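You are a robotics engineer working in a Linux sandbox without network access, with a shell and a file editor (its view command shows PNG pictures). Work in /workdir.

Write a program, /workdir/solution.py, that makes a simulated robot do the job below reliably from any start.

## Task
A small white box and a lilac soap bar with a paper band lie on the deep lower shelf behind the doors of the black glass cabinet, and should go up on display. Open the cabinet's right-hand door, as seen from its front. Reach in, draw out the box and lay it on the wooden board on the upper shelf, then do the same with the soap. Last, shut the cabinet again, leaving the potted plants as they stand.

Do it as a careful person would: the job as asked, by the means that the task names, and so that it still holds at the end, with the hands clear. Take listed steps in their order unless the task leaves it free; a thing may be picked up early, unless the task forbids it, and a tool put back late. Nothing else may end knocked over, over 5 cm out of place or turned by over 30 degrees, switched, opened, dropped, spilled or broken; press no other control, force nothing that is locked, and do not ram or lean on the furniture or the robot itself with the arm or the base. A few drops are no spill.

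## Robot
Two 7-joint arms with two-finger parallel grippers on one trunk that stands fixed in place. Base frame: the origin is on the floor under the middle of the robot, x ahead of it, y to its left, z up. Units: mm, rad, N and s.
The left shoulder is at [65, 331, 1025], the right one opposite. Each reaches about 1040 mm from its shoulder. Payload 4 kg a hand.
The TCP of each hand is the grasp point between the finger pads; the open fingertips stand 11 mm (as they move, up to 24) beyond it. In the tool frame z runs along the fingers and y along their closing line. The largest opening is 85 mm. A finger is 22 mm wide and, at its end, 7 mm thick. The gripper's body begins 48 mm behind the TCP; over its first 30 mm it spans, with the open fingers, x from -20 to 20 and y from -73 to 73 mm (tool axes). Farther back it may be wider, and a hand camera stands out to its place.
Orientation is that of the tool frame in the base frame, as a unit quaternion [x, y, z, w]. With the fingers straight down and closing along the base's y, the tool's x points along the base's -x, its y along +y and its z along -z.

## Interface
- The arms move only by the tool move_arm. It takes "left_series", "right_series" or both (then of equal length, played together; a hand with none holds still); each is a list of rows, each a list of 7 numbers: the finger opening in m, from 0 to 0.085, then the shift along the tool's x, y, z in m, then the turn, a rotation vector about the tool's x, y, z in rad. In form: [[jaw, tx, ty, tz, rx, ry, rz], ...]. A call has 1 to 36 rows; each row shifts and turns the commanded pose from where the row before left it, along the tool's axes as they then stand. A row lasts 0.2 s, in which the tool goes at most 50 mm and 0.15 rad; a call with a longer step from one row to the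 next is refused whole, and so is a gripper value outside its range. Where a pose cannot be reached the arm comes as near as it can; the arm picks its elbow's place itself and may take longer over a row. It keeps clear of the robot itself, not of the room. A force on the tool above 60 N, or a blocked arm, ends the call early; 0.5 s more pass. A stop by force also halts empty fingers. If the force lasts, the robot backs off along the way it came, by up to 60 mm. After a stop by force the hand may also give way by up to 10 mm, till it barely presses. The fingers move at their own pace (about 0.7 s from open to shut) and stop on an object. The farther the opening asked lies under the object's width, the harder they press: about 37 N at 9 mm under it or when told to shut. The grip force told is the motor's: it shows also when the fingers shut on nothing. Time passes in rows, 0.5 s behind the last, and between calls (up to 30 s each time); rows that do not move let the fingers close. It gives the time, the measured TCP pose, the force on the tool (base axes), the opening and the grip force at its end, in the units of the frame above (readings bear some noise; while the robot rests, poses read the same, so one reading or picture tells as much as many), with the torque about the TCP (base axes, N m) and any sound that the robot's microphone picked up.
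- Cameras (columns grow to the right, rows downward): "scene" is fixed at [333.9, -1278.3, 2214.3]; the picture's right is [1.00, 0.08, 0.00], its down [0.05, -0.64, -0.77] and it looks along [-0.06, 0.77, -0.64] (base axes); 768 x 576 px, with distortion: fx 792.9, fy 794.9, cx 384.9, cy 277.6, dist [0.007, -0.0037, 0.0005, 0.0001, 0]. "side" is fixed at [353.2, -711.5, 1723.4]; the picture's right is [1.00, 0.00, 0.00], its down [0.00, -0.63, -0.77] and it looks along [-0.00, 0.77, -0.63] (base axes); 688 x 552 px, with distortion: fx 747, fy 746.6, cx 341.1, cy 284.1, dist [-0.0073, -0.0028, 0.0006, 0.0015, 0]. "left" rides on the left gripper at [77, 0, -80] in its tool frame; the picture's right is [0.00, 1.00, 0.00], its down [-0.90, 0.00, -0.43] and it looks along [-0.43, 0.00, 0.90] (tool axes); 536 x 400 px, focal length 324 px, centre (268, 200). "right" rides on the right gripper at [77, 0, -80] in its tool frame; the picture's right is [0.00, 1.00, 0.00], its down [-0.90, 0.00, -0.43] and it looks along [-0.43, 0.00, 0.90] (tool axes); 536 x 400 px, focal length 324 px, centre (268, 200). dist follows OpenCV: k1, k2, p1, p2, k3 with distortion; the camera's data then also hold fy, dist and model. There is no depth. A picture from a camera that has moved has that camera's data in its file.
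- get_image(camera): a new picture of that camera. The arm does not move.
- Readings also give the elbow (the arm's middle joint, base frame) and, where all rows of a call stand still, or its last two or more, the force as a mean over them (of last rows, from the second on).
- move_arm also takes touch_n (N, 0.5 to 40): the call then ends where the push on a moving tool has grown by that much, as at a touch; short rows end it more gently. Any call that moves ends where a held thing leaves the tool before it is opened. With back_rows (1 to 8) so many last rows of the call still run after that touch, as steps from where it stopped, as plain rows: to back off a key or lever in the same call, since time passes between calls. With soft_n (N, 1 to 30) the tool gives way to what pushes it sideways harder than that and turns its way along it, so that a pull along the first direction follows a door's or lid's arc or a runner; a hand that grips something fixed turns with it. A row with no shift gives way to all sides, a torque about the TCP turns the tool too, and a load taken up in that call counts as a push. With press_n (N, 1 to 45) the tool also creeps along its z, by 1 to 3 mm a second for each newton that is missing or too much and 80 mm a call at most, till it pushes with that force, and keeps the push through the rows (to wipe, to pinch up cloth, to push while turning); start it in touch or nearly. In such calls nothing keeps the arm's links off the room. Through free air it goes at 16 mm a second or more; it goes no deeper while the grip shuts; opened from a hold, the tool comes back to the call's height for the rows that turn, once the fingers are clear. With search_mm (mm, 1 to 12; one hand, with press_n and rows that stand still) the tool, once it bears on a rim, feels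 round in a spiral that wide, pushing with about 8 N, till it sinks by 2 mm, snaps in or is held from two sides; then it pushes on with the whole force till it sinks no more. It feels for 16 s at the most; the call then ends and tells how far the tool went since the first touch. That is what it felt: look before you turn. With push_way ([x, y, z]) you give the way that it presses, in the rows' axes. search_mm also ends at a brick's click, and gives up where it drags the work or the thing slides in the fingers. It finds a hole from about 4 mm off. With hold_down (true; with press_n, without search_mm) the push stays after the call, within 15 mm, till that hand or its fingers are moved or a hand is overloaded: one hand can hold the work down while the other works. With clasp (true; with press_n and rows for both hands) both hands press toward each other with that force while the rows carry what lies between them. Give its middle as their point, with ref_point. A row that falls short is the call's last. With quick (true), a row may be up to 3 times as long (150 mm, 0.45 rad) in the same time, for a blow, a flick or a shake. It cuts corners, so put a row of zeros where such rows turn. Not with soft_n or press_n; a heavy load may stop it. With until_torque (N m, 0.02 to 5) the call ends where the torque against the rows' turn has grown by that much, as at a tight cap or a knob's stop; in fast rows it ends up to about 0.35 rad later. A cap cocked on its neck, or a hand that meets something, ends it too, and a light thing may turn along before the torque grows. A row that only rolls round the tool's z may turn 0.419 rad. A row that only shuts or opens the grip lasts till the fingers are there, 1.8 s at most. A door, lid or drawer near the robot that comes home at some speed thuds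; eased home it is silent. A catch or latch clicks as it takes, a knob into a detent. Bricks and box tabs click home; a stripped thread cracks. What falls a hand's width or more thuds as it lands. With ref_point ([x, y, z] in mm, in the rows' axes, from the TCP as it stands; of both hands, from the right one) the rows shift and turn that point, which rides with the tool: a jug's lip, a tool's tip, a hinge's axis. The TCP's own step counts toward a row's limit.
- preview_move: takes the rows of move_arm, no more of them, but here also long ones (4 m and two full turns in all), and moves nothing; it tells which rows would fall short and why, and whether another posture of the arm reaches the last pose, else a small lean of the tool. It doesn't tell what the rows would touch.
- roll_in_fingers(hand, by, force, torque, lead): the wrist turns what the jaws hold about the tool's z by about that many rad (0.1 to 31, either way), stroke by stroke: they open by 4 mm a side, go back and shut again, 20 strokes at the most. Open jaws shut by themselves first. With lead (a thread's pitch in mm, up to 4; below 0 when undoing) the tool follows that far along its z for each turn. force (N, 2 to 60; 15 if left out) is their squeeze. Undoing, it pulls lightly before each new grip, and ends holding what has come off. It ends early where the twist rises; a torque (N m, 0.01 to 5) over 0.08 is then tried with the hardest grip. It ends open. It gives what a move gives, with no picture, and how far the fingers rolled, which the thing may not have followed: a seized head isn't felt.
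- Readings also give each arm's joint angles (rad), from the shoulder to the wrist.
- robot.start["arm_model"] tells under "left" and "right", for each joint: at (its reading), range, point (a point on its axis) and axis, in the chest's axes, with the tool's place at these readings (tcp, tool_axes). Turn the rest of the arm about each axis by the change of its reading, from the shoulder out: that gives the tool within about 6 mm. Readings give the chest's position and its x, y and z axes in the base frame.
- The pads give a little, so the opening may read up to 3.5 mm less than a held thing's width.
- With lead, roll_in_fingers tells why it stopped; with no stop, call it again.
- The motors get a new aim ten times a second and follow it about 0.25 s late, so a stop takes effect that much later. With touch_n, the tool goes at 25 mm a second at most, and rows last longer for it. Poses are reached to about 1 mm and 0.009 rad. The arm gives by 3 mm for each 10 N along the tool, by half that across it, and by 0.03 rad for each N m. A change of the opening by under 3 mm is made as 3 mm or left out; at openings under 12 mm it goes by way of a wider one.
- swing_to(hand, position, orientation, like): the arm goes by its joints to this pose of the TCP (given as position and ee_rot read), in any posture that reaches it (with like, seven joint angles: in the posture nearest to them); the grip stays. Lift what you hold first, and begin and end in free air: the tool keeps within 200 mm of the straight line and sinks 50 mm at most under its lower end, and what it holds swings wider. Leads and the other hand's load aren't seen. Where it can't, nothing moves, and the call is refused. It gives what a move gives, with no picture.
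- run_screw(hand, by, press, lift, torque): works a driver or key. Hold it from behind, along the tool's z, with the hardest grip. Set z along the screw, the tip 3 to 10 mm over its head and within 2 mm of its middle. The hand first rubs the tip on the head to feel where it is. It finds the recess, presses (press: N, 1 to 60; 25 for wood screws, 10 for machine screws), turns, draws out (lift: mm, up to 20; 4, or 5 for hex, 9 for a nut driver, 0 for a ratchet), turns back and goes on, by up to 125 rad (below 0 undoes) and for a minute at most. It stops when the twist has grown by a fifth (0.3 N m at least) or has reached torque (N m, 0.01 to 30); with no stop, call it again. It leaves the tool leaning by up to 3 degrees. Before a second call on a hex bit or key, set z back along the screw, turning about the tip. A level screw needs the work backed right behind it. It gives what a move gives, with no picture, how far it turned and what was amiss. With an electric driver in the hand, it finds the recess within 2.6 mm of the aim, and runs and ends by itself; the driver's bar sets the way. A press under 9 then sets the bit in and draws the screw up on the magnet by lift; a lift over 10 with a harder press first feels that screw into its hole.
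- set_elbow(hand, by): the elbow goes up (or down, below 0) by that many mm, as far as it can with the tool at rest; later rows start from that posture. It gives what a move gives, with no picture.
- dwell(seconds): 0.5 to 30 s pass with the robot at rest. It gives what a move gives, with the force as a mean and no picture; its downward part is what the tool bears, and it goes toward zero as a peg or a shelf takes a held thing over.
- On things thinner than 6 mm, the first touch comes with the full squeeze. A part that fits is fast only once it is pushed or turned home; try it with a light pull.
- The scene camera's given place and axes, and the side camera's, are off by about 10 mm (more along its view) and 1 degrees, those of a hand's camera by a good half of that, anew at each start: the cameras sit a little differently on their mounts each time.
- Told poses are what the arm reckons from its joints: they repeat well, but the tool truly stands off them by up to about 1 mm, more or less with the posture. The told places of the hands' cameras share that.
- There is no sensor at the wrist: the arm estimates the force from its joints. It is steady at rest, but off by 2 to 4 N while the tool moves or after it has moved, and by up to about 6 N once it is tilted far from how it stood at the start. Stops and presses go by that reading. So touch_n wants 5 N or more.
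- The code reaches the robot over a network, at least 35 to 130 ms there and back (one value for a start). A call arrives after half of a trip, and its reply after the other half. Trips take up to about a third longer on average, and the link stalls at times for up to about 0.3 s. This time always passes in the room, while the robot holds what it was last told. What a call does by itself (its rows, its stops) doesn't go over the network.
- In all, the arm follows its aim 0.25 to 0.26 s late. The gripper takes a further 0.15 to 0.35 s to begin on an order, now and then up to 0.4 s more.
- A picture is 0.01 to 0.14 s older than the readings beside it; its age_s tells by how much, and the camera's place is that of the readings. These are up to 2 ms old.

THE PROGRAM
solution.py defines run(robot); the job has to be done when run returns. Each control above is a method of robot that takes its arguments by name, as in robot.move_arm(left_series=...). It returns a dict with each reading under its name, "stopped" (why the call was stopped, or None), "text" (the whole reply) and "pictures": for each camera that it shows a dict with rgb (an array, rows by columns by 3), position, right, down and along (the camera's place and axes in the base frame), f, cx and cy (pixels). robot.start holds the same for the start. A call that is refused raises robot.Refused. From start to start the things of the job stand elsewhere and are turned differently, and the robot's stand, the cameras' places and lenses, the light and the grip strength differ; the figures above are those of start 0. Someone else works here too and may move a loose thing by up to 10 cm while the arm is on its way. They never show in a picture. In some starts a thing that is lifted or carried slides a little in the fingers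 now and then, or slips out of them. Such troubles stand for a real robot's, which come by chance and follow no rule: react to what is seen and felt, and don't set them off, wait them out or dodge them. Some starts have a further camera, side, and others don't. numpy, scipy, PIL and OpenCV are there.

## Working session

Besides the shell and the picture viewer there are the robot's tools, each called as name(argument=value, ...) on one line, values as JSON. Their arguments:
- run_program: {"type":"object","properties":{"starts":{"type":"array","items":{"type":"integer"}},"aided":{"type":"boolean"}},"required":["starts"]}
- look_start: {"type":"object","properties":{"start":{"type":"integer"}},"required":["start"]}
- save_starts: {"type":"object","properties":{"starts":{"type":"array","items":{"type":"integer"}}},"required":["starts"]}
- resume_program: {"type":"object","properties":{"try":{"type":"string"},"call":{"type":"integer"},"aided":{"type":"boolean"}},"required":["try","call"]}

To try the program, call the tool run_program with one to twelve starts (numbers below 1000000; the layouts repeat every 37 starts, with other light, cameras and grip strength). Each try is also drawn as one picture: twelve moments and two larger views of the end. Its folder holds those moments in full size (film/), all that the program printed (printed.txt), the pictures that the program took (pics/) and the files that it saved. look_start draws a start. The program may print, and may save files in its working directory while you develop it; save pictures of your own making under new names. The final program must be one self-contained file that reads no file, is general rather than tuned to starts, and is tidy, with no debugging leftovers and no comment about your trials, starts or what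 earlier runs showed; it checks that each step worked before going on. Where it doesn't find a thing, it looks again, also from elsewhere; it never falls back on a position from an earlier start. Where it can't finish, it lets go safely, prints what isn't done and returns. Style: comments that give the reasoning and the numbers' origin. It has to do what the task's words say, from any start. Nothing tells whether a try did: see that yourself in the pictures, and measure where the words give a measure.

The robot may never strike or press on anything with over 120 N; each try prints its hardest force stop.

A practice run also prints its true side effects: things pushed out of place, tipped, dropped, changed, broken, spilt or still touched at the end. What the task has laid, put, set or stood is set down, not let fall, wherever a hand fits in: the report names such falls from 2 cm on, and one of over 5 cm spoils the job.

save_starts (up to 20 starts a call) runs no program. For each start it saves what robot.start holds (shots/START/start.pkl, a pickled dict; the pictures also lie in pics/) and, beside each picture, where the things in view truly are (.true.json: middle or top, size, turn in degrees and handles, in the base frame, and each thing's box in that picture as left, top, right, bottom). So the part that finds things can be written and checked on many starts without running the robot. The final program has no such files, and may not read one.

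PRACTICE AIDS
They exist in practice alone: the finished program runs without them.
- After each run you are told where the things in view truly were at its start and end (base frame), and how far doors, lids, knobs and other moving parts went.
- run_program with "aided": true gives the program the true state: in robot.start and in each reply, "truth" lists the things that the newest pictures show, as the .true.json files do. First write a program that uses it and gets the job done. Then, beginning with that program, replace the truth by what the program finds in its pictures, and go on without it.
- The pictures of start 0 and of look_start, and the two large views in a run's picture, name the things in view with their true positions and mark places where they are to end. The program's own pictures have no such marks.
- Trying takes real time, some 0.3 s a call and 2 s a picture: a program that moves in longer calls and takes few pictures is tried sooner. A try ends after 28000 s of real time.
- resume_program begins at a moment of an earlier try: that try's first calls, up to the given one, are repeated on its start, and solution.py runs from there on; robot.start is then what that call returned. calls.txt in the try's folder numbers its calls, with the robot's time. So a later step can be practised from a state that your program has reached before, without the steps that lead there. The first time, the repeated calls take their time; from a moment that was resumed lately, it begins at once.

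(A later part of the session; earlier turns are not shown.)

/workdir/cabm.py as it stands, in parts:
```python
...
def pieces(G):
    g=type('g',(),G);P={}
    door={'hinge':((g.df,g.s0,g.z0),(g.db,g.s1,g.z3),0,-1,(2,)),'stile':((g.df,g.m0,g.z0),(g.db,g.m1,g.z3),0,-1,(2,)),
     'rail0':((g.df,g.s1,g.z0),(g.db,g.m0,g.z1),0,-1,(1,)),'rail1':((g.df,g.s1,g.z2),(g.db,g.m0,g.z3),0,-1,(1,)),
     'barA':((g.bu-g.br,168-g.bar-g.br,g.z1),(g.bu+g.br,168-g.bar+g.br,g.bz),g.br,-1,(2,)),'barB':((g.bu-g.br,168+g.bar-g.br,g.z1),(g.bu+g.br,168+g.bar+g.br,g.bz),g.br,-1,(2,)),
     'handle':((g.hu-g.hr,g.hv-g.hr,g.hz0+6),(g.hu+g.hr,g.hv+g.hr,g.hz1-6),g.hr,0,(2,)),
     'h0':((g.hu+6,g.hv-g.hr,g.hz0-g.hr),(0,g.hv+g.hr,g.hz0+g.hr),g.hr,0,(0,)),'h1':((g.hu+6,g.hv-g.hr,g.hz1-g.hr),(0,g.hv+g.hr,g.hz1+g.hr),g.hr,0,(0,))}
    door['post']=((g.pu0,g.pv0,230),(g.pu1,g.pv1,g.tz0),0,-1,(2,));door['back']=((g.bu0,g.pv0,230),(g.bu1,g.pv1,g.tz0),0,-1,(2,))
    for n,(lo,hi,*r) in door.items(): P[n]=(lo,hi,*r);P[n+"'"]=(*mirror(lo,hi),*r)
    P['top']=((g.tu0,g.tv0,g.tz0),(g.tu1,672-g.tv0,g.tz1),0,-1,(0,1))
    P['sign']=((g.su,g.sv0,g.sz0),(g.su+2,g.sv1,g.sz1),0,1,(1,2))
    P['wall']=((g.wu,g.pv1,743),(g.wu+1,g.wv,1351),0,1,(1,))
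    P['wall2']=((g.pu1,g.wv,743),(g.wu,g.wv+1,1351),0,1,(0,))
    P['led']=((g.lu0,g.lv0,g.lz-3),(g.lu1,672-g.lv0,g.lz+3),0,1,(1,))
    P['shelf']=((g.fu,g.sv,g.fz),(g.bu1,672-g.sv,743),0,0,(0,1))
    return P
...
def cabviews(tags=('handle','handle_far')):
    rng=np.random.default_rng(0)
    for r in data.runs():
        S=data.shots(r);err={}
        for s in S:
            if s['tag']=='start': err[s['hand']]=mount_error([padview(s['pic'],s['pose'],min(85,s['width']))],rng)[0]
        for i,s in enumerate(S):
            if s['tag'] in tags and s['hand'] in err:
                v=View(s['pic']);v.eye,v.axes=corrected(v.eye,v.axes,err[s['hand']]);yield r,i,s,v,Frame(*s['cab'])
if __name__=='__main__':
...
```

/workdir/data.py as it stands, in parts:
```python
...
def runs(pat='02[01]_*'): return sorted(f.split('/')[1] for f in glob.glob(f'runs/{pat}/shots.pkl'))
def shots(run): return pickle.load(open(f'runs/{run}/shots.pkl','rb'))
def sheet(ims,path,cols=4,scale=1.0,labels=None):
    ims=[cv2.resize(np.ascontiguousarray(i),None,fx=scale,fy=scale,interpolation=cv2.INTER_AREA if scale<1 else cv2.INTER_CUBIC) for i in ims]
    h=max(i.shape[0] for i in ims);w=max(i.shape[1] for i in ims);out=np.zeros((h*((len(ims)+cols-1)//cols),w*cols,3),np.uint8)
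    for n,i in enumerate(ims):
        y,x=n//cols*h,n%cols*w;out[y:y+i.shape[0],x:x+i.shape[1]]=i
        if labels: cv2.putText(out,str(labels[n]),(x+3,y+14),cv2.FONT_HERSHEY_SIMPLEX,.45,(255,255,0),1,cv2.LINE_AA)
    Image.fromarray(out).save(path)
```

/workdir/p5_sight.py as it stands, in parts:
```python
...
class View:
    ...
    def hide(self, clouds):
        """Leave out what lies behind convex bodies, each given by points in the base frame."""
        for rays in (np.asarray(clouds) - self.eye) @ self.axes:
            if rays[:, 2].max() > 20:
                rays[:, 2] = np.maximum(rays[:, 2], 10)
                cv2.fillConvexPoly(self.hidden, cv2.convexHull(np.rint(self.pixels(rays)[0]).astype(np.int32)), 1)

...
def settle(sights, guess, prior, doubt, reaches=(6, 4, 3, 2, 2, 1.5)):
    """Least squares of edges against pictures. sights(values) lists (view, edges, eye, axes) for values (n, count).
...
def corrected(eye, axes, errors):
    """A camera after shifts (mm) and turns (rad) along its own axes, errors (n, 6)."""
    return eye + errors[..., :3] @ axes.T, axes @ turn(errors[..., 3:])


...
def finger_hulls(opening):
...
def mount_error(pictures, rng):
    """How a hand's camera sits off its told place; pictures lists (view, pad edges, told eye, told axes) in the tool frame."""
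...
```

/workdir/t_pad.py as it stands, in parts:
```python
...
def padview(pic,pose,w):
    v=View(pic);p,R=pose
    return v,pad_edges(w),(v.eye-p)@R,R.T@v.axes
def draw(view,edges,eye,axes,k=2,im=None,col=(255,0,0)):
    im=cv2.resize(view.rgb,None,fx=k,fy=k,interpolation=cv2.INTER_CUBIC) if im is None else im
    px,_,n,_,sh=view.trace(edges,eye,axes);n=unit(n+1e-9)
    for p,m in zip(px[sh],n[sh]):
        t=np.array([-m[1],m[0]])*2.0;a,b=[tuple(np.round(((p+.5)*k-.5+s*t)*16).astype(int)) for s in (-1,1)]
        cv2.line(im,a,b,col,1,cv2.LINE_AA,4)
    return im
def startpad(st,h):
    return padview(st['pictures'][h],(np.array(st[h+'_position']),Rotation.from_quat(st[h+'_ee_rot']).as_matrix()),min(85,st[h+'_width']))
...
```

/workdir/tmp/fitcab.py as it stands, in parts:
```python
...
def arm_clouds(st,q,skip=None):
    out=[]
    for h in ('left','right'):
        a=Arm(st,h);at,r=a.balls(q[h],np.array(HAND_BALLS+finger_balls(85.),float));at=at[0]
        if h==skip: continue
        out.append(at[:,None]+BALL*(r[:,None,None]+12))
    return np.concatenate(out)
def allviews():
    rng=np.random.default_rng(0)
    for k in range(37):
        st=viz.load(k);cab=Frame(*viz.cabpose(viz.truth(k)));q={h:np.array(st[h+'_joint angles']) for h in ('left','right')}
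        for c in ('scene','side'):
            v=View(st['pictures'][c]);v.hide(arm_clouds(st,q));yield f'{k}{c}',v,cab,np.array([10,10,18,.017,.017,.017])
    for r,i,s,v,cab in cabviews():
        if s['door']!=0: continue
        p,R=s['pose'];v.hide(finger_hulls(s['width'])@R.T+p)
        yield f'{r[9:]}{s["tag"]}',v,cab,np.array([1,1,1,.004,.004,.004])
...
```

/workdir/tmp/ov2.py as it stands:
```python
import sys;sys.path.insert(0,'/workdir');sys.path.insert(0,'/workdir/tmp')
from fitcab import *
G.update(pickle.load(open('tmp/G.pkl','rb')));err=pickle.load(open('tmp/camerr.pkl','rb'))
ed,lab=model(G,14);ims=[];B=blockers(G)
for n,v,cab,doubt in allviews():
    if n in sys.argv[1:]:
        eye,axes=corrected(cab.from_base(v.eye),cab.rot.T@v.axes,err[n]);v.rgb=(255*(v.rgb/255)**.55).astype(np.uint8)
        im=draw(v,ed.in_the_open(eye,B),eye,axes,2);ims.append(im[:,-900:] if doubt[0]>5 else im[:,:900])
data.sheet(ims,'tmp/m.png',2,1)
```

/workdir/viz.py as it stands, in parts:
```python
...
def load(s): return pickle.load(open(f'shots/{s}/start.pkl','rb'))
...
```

View /workdir/tmp/m.png

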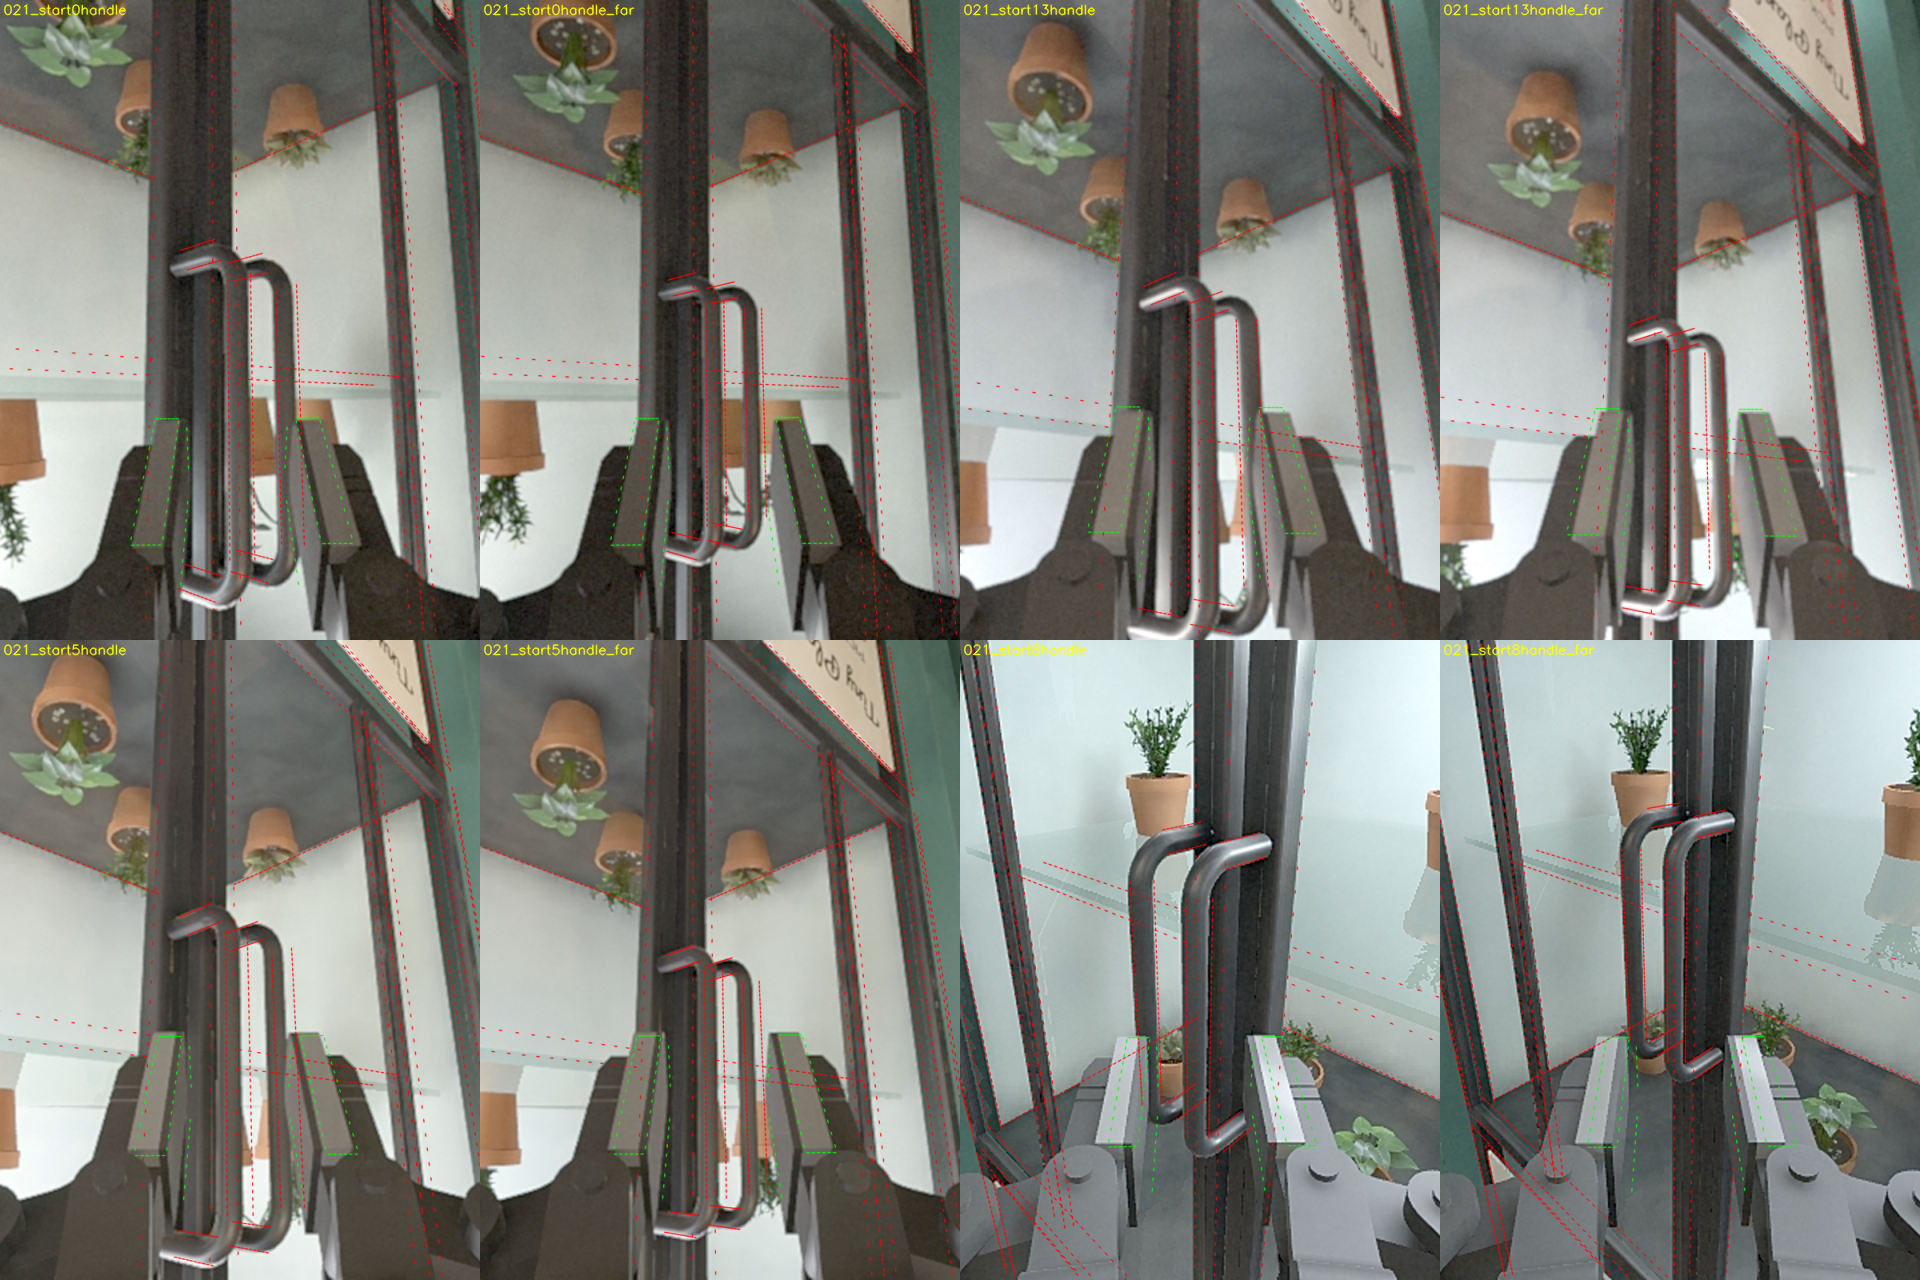

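```bash
cd /workdir; export OMP_NUM_THREADS=1; cat > tmp/ov4.py <<'E'
import sys;sys.path.insert(0,'/workdir');sys.path.insert(0,'/workdir/tmp')
from fitcab import *
rng=np.random.default_rng(0);ims=[];L=[]
np.set_printoptions(suppress=True,linewidth=200)
for r in data.runs('021_*'):
    S=[s for s in data.shots(r) if s['hand']=='right' and s['tag'] in('start','handle','handle_far')][:3]
    P=[padview(s['pic'],s['pose'],min(85,s['width'])) for s in S]
    e0=mount_error(P[:1],rng);e1=settle(lambda x:[(v,ed)+corrected(a,b,x) for v,ed,a,b in P],e0[0],np.zeros(6),MOUNT_DOUBT)
    f=lambda e:np.r_[e[:3].round(1),np.degrees(e[3:]).round(2)]
    print(r[9:],f(e0[0]),f(e0[1]),'|',f(e1[0]),e1[2].tolist(),P[0][2].round(2),P[1][2].round(2),P[0][0].focal[0],S[1]['width'])
    if r[9:] in('13','5'):
        for p in P[:2]:
            p[0].rgb=(255*(p[0].rgb/255)**.55).astype(np.uint8);ims.append(draw(p[0],p[1],*corrected(p[2],p[3],e0[0]),3)[650:]);L.append(r)
data.sheet(ims,'tmp/m.png',1,1,L)
E
python tmp/ov4.py
```

```text
0 [-1.2  -5.6   5.8   0.02  0.13  0.41] [0.5  0.3  0.2  0.24 0.21 0.14] | [-1.6  -5.7   6.3   0.13 -0.03 -0.22] [[69, 96], [66, 100], [55, 100]] [ 77.3  -1.7 -80.5] [ 77.08  -1.03 -81.24] 323.9 23.9
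1 [-2.8   6.2   5.8   0.24  0.26  0.15] [0.5  0.3  0.2  0.21 0.21 0.12] | [-2.7   5.5   7.1   0.22  0.2   0.19] [[68, 100], [90, 100], [95, 100]] [ 78.04  -0.64 -80.26] [ 76.85  -0.85 -81.02] 323.9 24.1
10 [ 1.5   3.5   2.7  -0.07  0.05 -0.31] [0.5  0.3  0.1  0.2  0.2  0.11] | [ 0.1   2.8   3.8  -0.3   0.1  -1.41] [[74, 100], [74, 100], [67, 100]] [ 78.2  -0.5 -80.2] [ 77.39   0.67 -80.7 ] 323.9 23.9
13 [-2.1  -1.8   8.7   0.36 -0.21 -0.2 ] [0.5  0.3  0.1  0.21 0.21 0.13] | [-4.4  -1.2   9.    0.9   0.45 -1.21] [[74, 97], [35, 100], [45, 100]] [ 77.94  -0.87 -80.55] [ 77.33   0.27 -81.28] 323.9 23.6
2 [-6.2   4.1  -7.9  -0.3  -0.23 -0.  ] [0.5  0.4  0.2  0.23 0.22 0.12] | [-5.    3.8  -7.9  -0.48 -0.55  0.45] [[90, 100], [92, 100], [58, 100]] [ 76.26  -1.2  -80.25] [ 76.62  -1.75 -80.37] 323.9 24.1
24 [-5.5  -4.    8.3  -0.01 -0.2  -0.17] [0.4  0.3  0.2  0.21 0.19 0.12] | [-3.6  -4.4   8.1   0.04 -0.58  0.73] [[65, 96], [38, 100], [58, 100]] [ 78.2    0.14 -80.2 ] [ 77.14  -1.05 -80.23] 323.9 23.9
28 [-2.3  -3.6   2.3   0.49  0.02  0.61] [0.5  0.4  0.2  0.23 0.2  0.14] | [-4.8  -4.3   3.7   0.27  0.34 -1.04] [[72, 99], [41, 100], [37, 100]] [ 75.4  -0.4 -80.4] [ 77.3    1.24 -80.35] 323.9 24.0
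34 [-2.    4.1  -3.    0.03  0.06 -0.02] [0.5  0.4  0.2  0.21 0.21 0.11] | [-2.3   4.6  -2.7   0.45  0.04 -0.37] [[82, 100], [91, 100], [90, 100]] [ 77.56   0.86 -80.34] [ 76.4    1.   -80.15] 323.9 24.1
5 [-1.9  -1.8   3.5  -0.63  0.25  0.42] [0.5  0.3  0.1  0.21 0.21 0.12] | [-0.9  -1.5   3.   -0.68  0.23  1.22] [[77, 100], [59, 100], [89, 100]] [ 76.14  -0.1  -80.15] [ 76.51  -1.1  -79.5 ] 323.9 24.4
6 [-4.1   0.3   0.7  -0.01 -0.24  0.02] [0.5  0.3  0.2  0.22 0.21 0.12] | [-6.6   0.6   1.4   0.28  0.35 -1.16] [[77, 100], [57, 100], [45, 100]] [ 78.14  -0.64 -80.36] [ 78.57   0.64 -81.53] 323.9 24.5
8 [-3.5  -1.   -2.7   0.08  0.31  0.28] [0.5  0.3  0.2  0.21 0.21 0.11] | [-3.5  -0.7  -3.2   0.16  0.36  0.36] [[91, 100], [31, 100], [31, 100]] [ 77.06   1.15 -80.15] [ 77.29  -0.83 -79.64] 323.9 24.4
9 [ 3.    1.1   5.7  -0.11  0.09  0.11] [0.5  0.3  0.1  0.21 0.2  0.12] | [ 1.2  -0.4   6.1  -1.22  0.88 -0.28] [[85, 100], [59, 100], [55, 100]] [ 76.   -0.8 -80.6] [ 77.36  -1.   -80.91] 323.9 24.0
```

View /workdir/tmp/m.png

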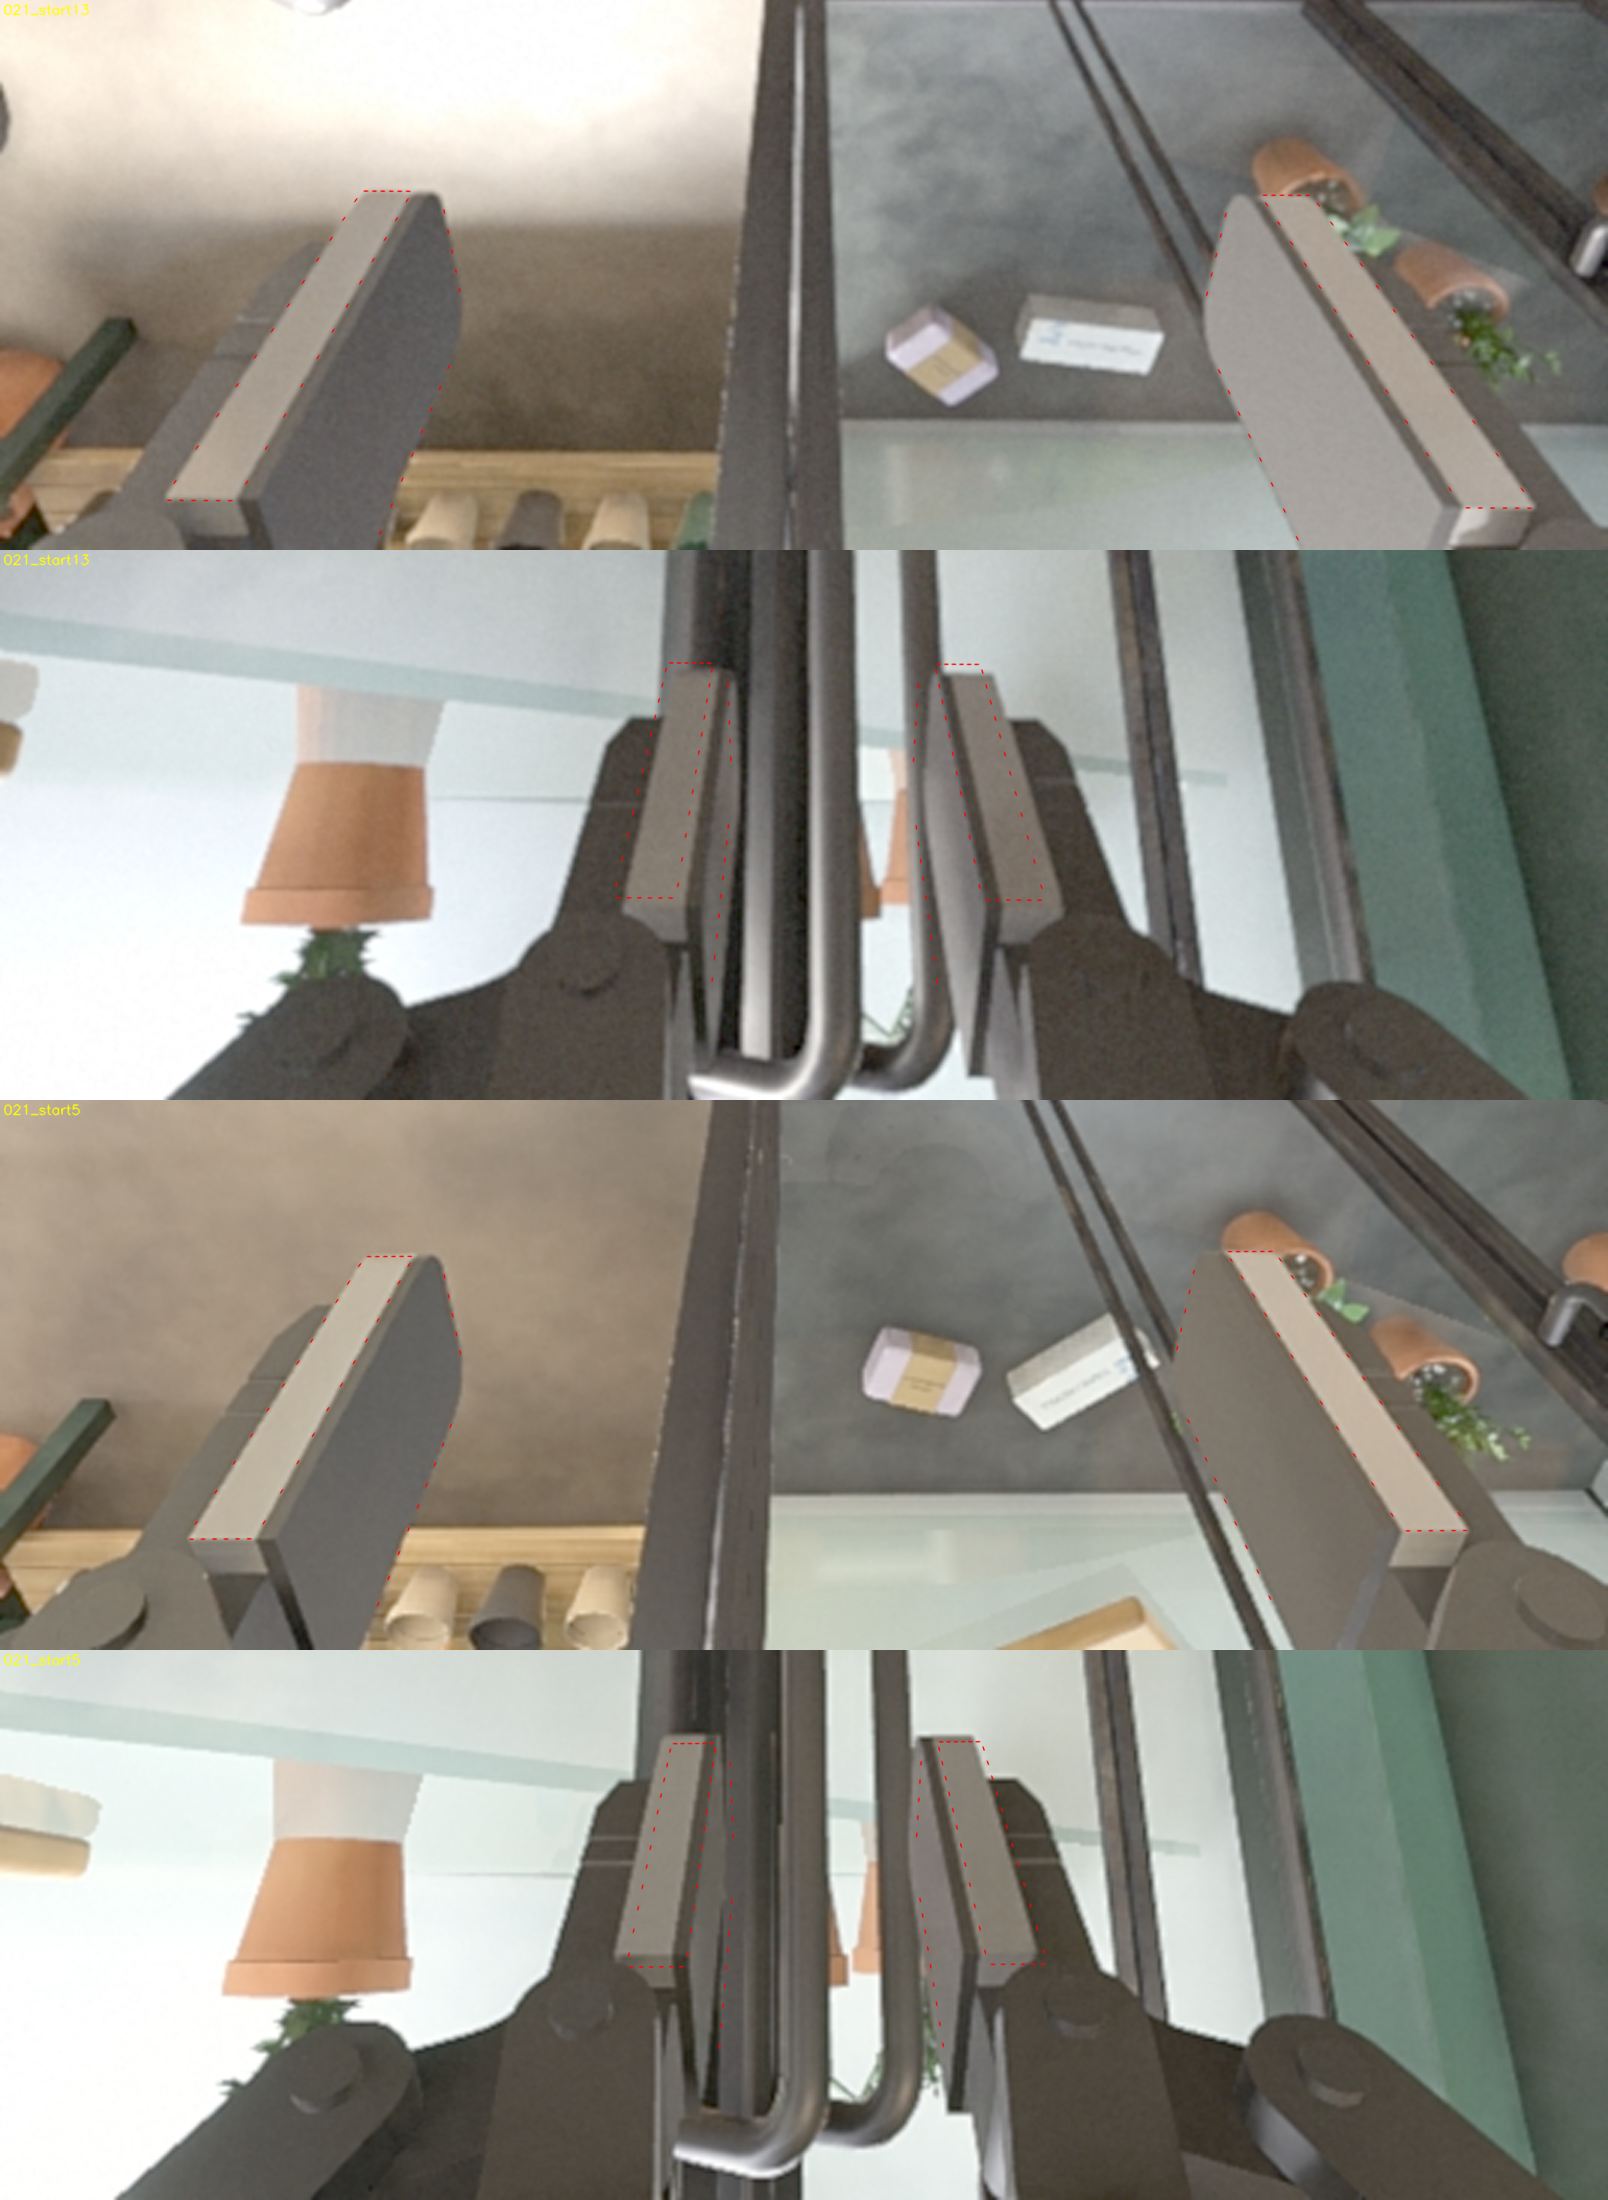

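```bash
cd /workdir; export OMP_NUM_THREADS=1; cat > tmp/ov5.py <<'E'
import sys;sys.path.insert(0,'/workdir');sys.path.insert(0,'/workdir/tmp')
from fitcab import *
np.set_printoptions(suppress=True,linewidth=200)
A=[]
for r in data.runs('021_*')[:12]:
    for s in data.shots(r):
        pic=s['pic'];p,R=s['pose'];ax=np.array([pic[k] for k in('right','down','along')]).T
        A.append(np.r_[(np.array(pic['position'])-p)@R,Rotation.from_matrix(R.T@ax).as_rotvec()])
        if r.endswith('t13'): print(s['hand'],s['tag'],A[-1][:3].round(2),np.degrees(A[-1][3:]).round(2),p.round(),pic.get('age_s'))
A=np.array(A);print(A.mean(0),A.std(0));print(Rotation.from_rotvec(A[:,3:].mean(0)).as_matrix().round(4));print({k:v for k,v in pic.items() if k!='rgb'})
E
python tmp/ov5.py
```

```text
left start [ 76.74  -0.35 -80.25] [-19.92 -19.98  88.38] [ 442.  130. 1219.] 0.113
right start [ 77.94  -0.87 -80.55] [-20.   -20.03  88.37] [ 312. -209. 1240.] 0.133
right handle [ 77.33   0.27 -81.28] [-19.95 -20.05  88.35] [ 452.   66. 1080.] 0.106
right handle_far [ 77.41   0.38 -80.89] [-19.91 -20.04  88.38] [ 419.   34. 1080.] 0.11
left look [ 77.06  -0.32 -79.98] [-20.03 -19.88  88.38] [ 495.  -45. 1173.] 0.129
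left look [ 76.99  -0.13 -79.97] [-20.05 -20.04  88.38] [619. -42. 858.] 0.127
left look [ 76.91   0.21 -79.8 ] [-20.   -20.06  88.42] [783. -17. 806.] 0.122
left look [ 77.07   0.11 -79.76] [-20.01 -20.02  88.44] [ 645. -134.  802.] 0.133
left look [ 76.64  -0.4  -80.09] [-19.97 -19.85  88.35] [ 624. -136.  805.] 0.139
left look [ 76.83   0.2  -80.54] [-19.94 -19.97  88.35] [636. -82. 803.] 0.12
left look [ 77.13  -0.24 -80.  ] [-20.04 -19.94  88.41] [ 602. -102.  790.] 0.122
left look [ 76.92   0.18 -79.78] [-19.97 -20.04  88.4 ] [647. -98. 782.] 0.128
left look [ 76.86  -0.15 -80.12] [-19.97 -19.94  88.37] [ 480.  -49. 1133.] 0.135
left look [ 77.22  -0.2  -79.95] [-20.02 -20.04  88.4 ] [ 785.  -24. 1106.] 0.122
left look [ 77.11   0.08 -80.04] [-19.98 -19.96  88.41] [ 761.  -23. 1105.] 0.121
left look [ 77.24  -0.06 -80.05] [-20.04 -19.98  88.38] [615. -49. 860.] 0.128
left look [ 77.    -0.26 -79.7 ] [-20.02 -20.02  88.41] [804. -86. 803.] 0.126
left look [ 76.83   0.   -80.11] [-20.03 -19.87  88.43] [ 804. -109.  801.] 0.13
left look [ 77.02   0.11 -79.94] [-19.99 -19.95  88.39] [786. -85. 790.] 0.131
left look [ 77.08   0.11 -79.85] [-20.02 -19.95  88.45] [ 824. -109.  782.] 0.114
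left look [ 76.97  -0.16 -80.06] [-19.99 -19.93  88.38] [ 496.    8. 1142.] 0.135
left look [ 77.19  -0.12 -80.04] [-20.05 -20.    88.41] [ 690.  -50. 1106.] 0.119
left look [ 76.86   0.42 -80.1 ] [-19.89 -19.95  88.38] [ 665.  -52. 1104.] 0.111
left look [ 76.83   0.06 -80.57] [-19.93 -19.93  88.36] [ 491.  -32. 1174.] 0.122
[ 77.01021601  -0.00792941 -80.13883063  -0.34864224  -0.34862917   1.54228067] [0.34644483 0.45101242 0.39401345 0.00123087 0.00118449 0.00118214]
[[ 0.0002 -0.9028 -0.4301]
 [ 1.      0.0002  0.0001]
 [ 0.     -0.4301  0.9028]]
{'position': array([ 451.6,  123.3, 1279.9]), 'right': array([ 0.7712, -0.6365,  0.0005]), 'down': array([-0.4994, -0.6056, -0.6196]), 'along': array([ 0.3946,  0.4776, -0.785 ]), 'f': 323.9, 'cx': 268.0, 'cy': 200.0, 'age_s': 0.113}
```

```bash
cd /workdir; export OMP_NUM_THREADS=1; python - <<'E'
import re
s=open('cabm.py').read()
s=s.replace("""            if s['tag']=='start': err[s['hand']]=mount_error([padview(s['pic'],s['pose'],min(85,s['width']))],rng)[0]""",
"""            if s['tag']=='start':
                P=padview(s['pic'],s['pose'],min(85,s['width']));err[s['hand']]=corrected(P[2],P[3],mount_error([P],rng)[0])""")
s=s.replace("v.eye,v.axes=corrected(v.eye,v.axes,err[s['hand']]);","p,R=s['pose'];v.eye,v.axes=p+R@err[s['hand']][0],R@err[s['hand']][1];")
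s=s.replace("gu=46.)","gu=46.,qu0=8.,qu1=26.,qv0=-20.,qv1=-2.,ru0=402.,ru1=420.,kz0=270.,kz1=290.)")
s=s.replace("door['post']=((g.pu0,g.pv0,230),(g.pu1,g.pv1,g.tz0),0,-1,(2,));door['back']=((g.bu0,g.pv0,230),(g.bu1,g.pv1,g.tz0),0,-1,(2,))",
"door['post']=((g.pu0,g.pv0,743),(g.pu1,g.pv1,g.tz0),0,-1,(2,));door['back']=((g.bu0,g.pv0,743),(g.bu1,g.pv1,g.tz0),0,-1,(2,))\n    door['leg']=((g.qu0,g.qv0,310),(g.qu1,g.qv1,715),0,-1,(2,));door['rleg']=((g.ru0,g.qv0,310),(g.ru1,g.qv1,715),0,-1,(2,))")
s=s.replace("""    P['led']=((g.lu0,g.lv0,g.lz-3),(g.lu1,672-g.lv0,g.lz+3),0,1,(1,))\n""","""    P['base']=((g.qu0,g.qv0,g.kz0),(g.ru1,672-g.qv0,g.kz1),0,-1,(0,1))\n""")
open('cabm.py','w').write(s)
import pickle
G=pickle.load(open('tmp/G.pkl','rb'));G.update(sz0=395.,hu=-30.,m1=336.);pickle.dump(G,open('tmp/G.pkl','wb'))
s=open('tmp/fitcab.py').read()
s=s.replace("""    for r,i,s,v,cab in cabviews():""","""        for h in ('left','right'):
            v,ed,eye,axes=startpad(st,h);v.eye,v.axes=corrected(v.eye,v.axes,mount_error([(v,ed,eye,axes)],rng)[0])
            R=Rotation.from_quat(st[h+'_ee_rot']).as_matrix();v.hide(finger_hulls(85.)@R.T+st[h+'_position']);v.hide(arm_clouds(st,q,h))
            yield f'{k}{h}',v,cab,np.array([1,1,1,.004,.004,.004])
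    for r,i,s,v,cab in cabviews():""")
open('tmp/fitcab.py','w').write(s)
E
time python tmp/fitcab.py > tmp/fit.txt; grep -v "|" tmp/fit.txt; grep -E "leg|base|sign|post|stile|hinge|shelf|rail" tmp/fit.txt; python tmp/ov2.py 7side 0scene 13right 7left
```

```text
29.2
22.0
8.3
3.3
2.2
df=-0.2(0.1) db=9.2(0.1) s0=3.4(0.1) s1=16.9(0.1) m0=318.1(0.0) m1=340.3(0.1) z0=747.7(0.1) z1=753.9(0.2) z2=1326.5(0.1) z3=1342.7(0.2) bar=7.9(0.0) br=3.1(0.0) bu=1.8(0.1) bz=1226.4(3.9) hu=-30.7(0.1) hv=323.8(0.0) hz0=1002.0(0.1) hz1=1111.1(0.1) hr=3.7(0.0) pu0=8.0(0.1) pu1=29.6(0.1) pv0=-22.3(0.1) pv1=-1.4(0.1) bu0=405.0(0.2) bu1=424.0(0.5) tu0=-5.6(0.2) tu1=430.8(0.4) tv0=-29.7(0.2) tz0=1352.1(0.2) tz1=1416.7(0.2) su=3.4(0.1) sv0=418.4(0.1) sv1=652.9(0.2) sz0=415.4(0.4) sz1=708.0(0.2) wu=407.1(0.2) lu0=53.6(10.0) lu1=77.4(10.0) lv0=70.0(10.0) lz=1036.1(10.0) fu=5.8(0.2) fz=707.8(0.3) sv=-11.3(0.1) wv=677.0(0.1) gu=46.0(10.0) qu0=8.6(0.2) qu1=27.1(0.2) qv0=-22.7(0.1) qv1=-1.3(0.1) ru0=404.0(0.3) ru1=425.2(0.3) kz0=333.0(0.3) kz1=292.6(10.0)
[-8.640e-01  3.740e-01  8.738e+00 -1.000e-03 -0.000e+00 -1.000e-03] [6.4020e+00 5.4840e+00 1.3934e+01 9.0000e-03 9.0000e-03 9.0000e-03]
base.0     |  648 0.52   0.2 0.9 |  150 0.70  -0.6 0.8
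base.4     | 2220 0.70  -0.0 0.7 | 3346 0.84  -0.3 0.7
hinge'.1   | 1608 0.74   0.2 0.7 |  858 0.68   0.2 0.5
hinge'.2   | 1458 0.35  -0.2 0.8 |  866 0.76  -0.2 0.9
hinge.0    |  163 0.52  -0.7 0.7 | 1013 0.51  -0.8 1.0
hinge.1    | 2531 0.86  -0.1 0.6 |  259 0.92   0.0 0.3
hinge.2    | 1947 0.91  -0.1 0.5 |  227 0.95   0.2 0.5
hinge.3    |   92 0.91  -0.5 0.7 |  887 0.97  -0.1 0.7
leg'.1     | 1093 0.72   0.2 0.5 | 1481 0.96   0.3 0.4
leg'.2     |  112 0.49   0.9 0.5 |  220 0.77   0.3 0.7
leg.0      |  115 0.97   0.2 0.2 | 1689 0.99  -0.2 0.6
leg.1      |  881 0.73   0.4 0.6 |  199 0.88  -0.0 0.3
leg.2      |  883 0.55   0.0 0.7 |  154 0.95  -0.1 0.3
leg.3      |   86 0.99   0.3 0.2 | 1363 0.98  -0.2 0.4
post'.1    |  393 0.88   0.0 0.2 |  689 1.00   0.1 0.3
post'.2    | 1348 0.77   0.0 0.7 |  746 0.98   0.2 0.3
post.0     |  157 0.37   0.2 0.2 | 1075 0.97  -0.1 0.4
post.1     | 2562 0.27  -0.1 0.6 |  204 0.95   0.1 0.6
post.2     | 2611 0.87  -0.1 0.5 |  136 1.00  -0.1 0.6
post.3     |   78 0.73   0.1 0.7 |  522 0.96  -0.4 0.9
rail0'.0   | 1221 0.70  -0.0 0.9 | 1313 0.85  -0.4 1.0
rail0'.3   | 1001 0.47  -0.6 0.8 | 1279 0.45  -2.1 1.1
rail0.0    | 1319 0.50   0.1 0.7 | 1301 0.92  -0.1 0.7
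rail0.3    | 1206 0.50  -0.4 0.9 | 1294 0.69  -1.6 1.1
rail1'.0   |  778 0.89  -0.2 0.6 |                    
rail1'.3   |  187 0.98  -0.2 0.8 |                    
rail1.0    | 1254 0.89  -0.1 0.5 |                    
rail1.3    |  411 0.93  -0.0 0.7 |                    
rleg.0     |                     |  132 0.61  -0.1 0.8
rleg.1     |  847 0.94   0.0 0.2 |   43 0.74  -0.7 0.9
rleg.2     |  851 0.67   0.1 0.4 |  145 1.00  -0.3 0.6
rleg.3     |                     |  103 0.89  -0.1 0.5
shelf.0    | 1106 0.78  -0.3 0.6 |   53 1.00   0.9 0.9
shelf.1    |  103 0.67  -0.3 0.4 |  661 0.84   0.1 0.6
shelf.4    | 2320 0.49   0.0 0.8 | 2981 0.46   0.1 1.0
sign.0     |  817 0.81  -0.1 0.9 | 1052 0.99   0.1 0.5
sign.3     |  771 0.94   0.1 0.5 |  997 0.96   0.1 0.5
sign.4     |                     |  308 0.97   0.0 0.4
sign.5     | 1079 0.92  -0.0 0.5 | 1168 0.97   0.1 0.4
sign.6     | 1084 0.96   0.4 0.6 | 1067 0.98   0.0 0.4
stile'.0   |   37 0.92   0.2 0.2 |  593 0.53   0.4 0.6
stile'.1   | 2586 0.81  -0.2 0.6 | 1209 0.71   0.0 0.6
stile'.3   |   31 0.94   0.2 0.4 |  427 0.96  -0.2 0.6
stile.0    |   39 0.74  -0.0 0.4 |  634 0.79   0.1 0.6
stile.1    | 2618 0.54   1.0 0.9 | 1163 0.54  -0.0 0.8
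stile.2    | 2457 0.91   0.1 0.6 |  933 0.93   0.1 0.7
real	1m57.708s
user	1m55.394s
sys	0m2.145s
```

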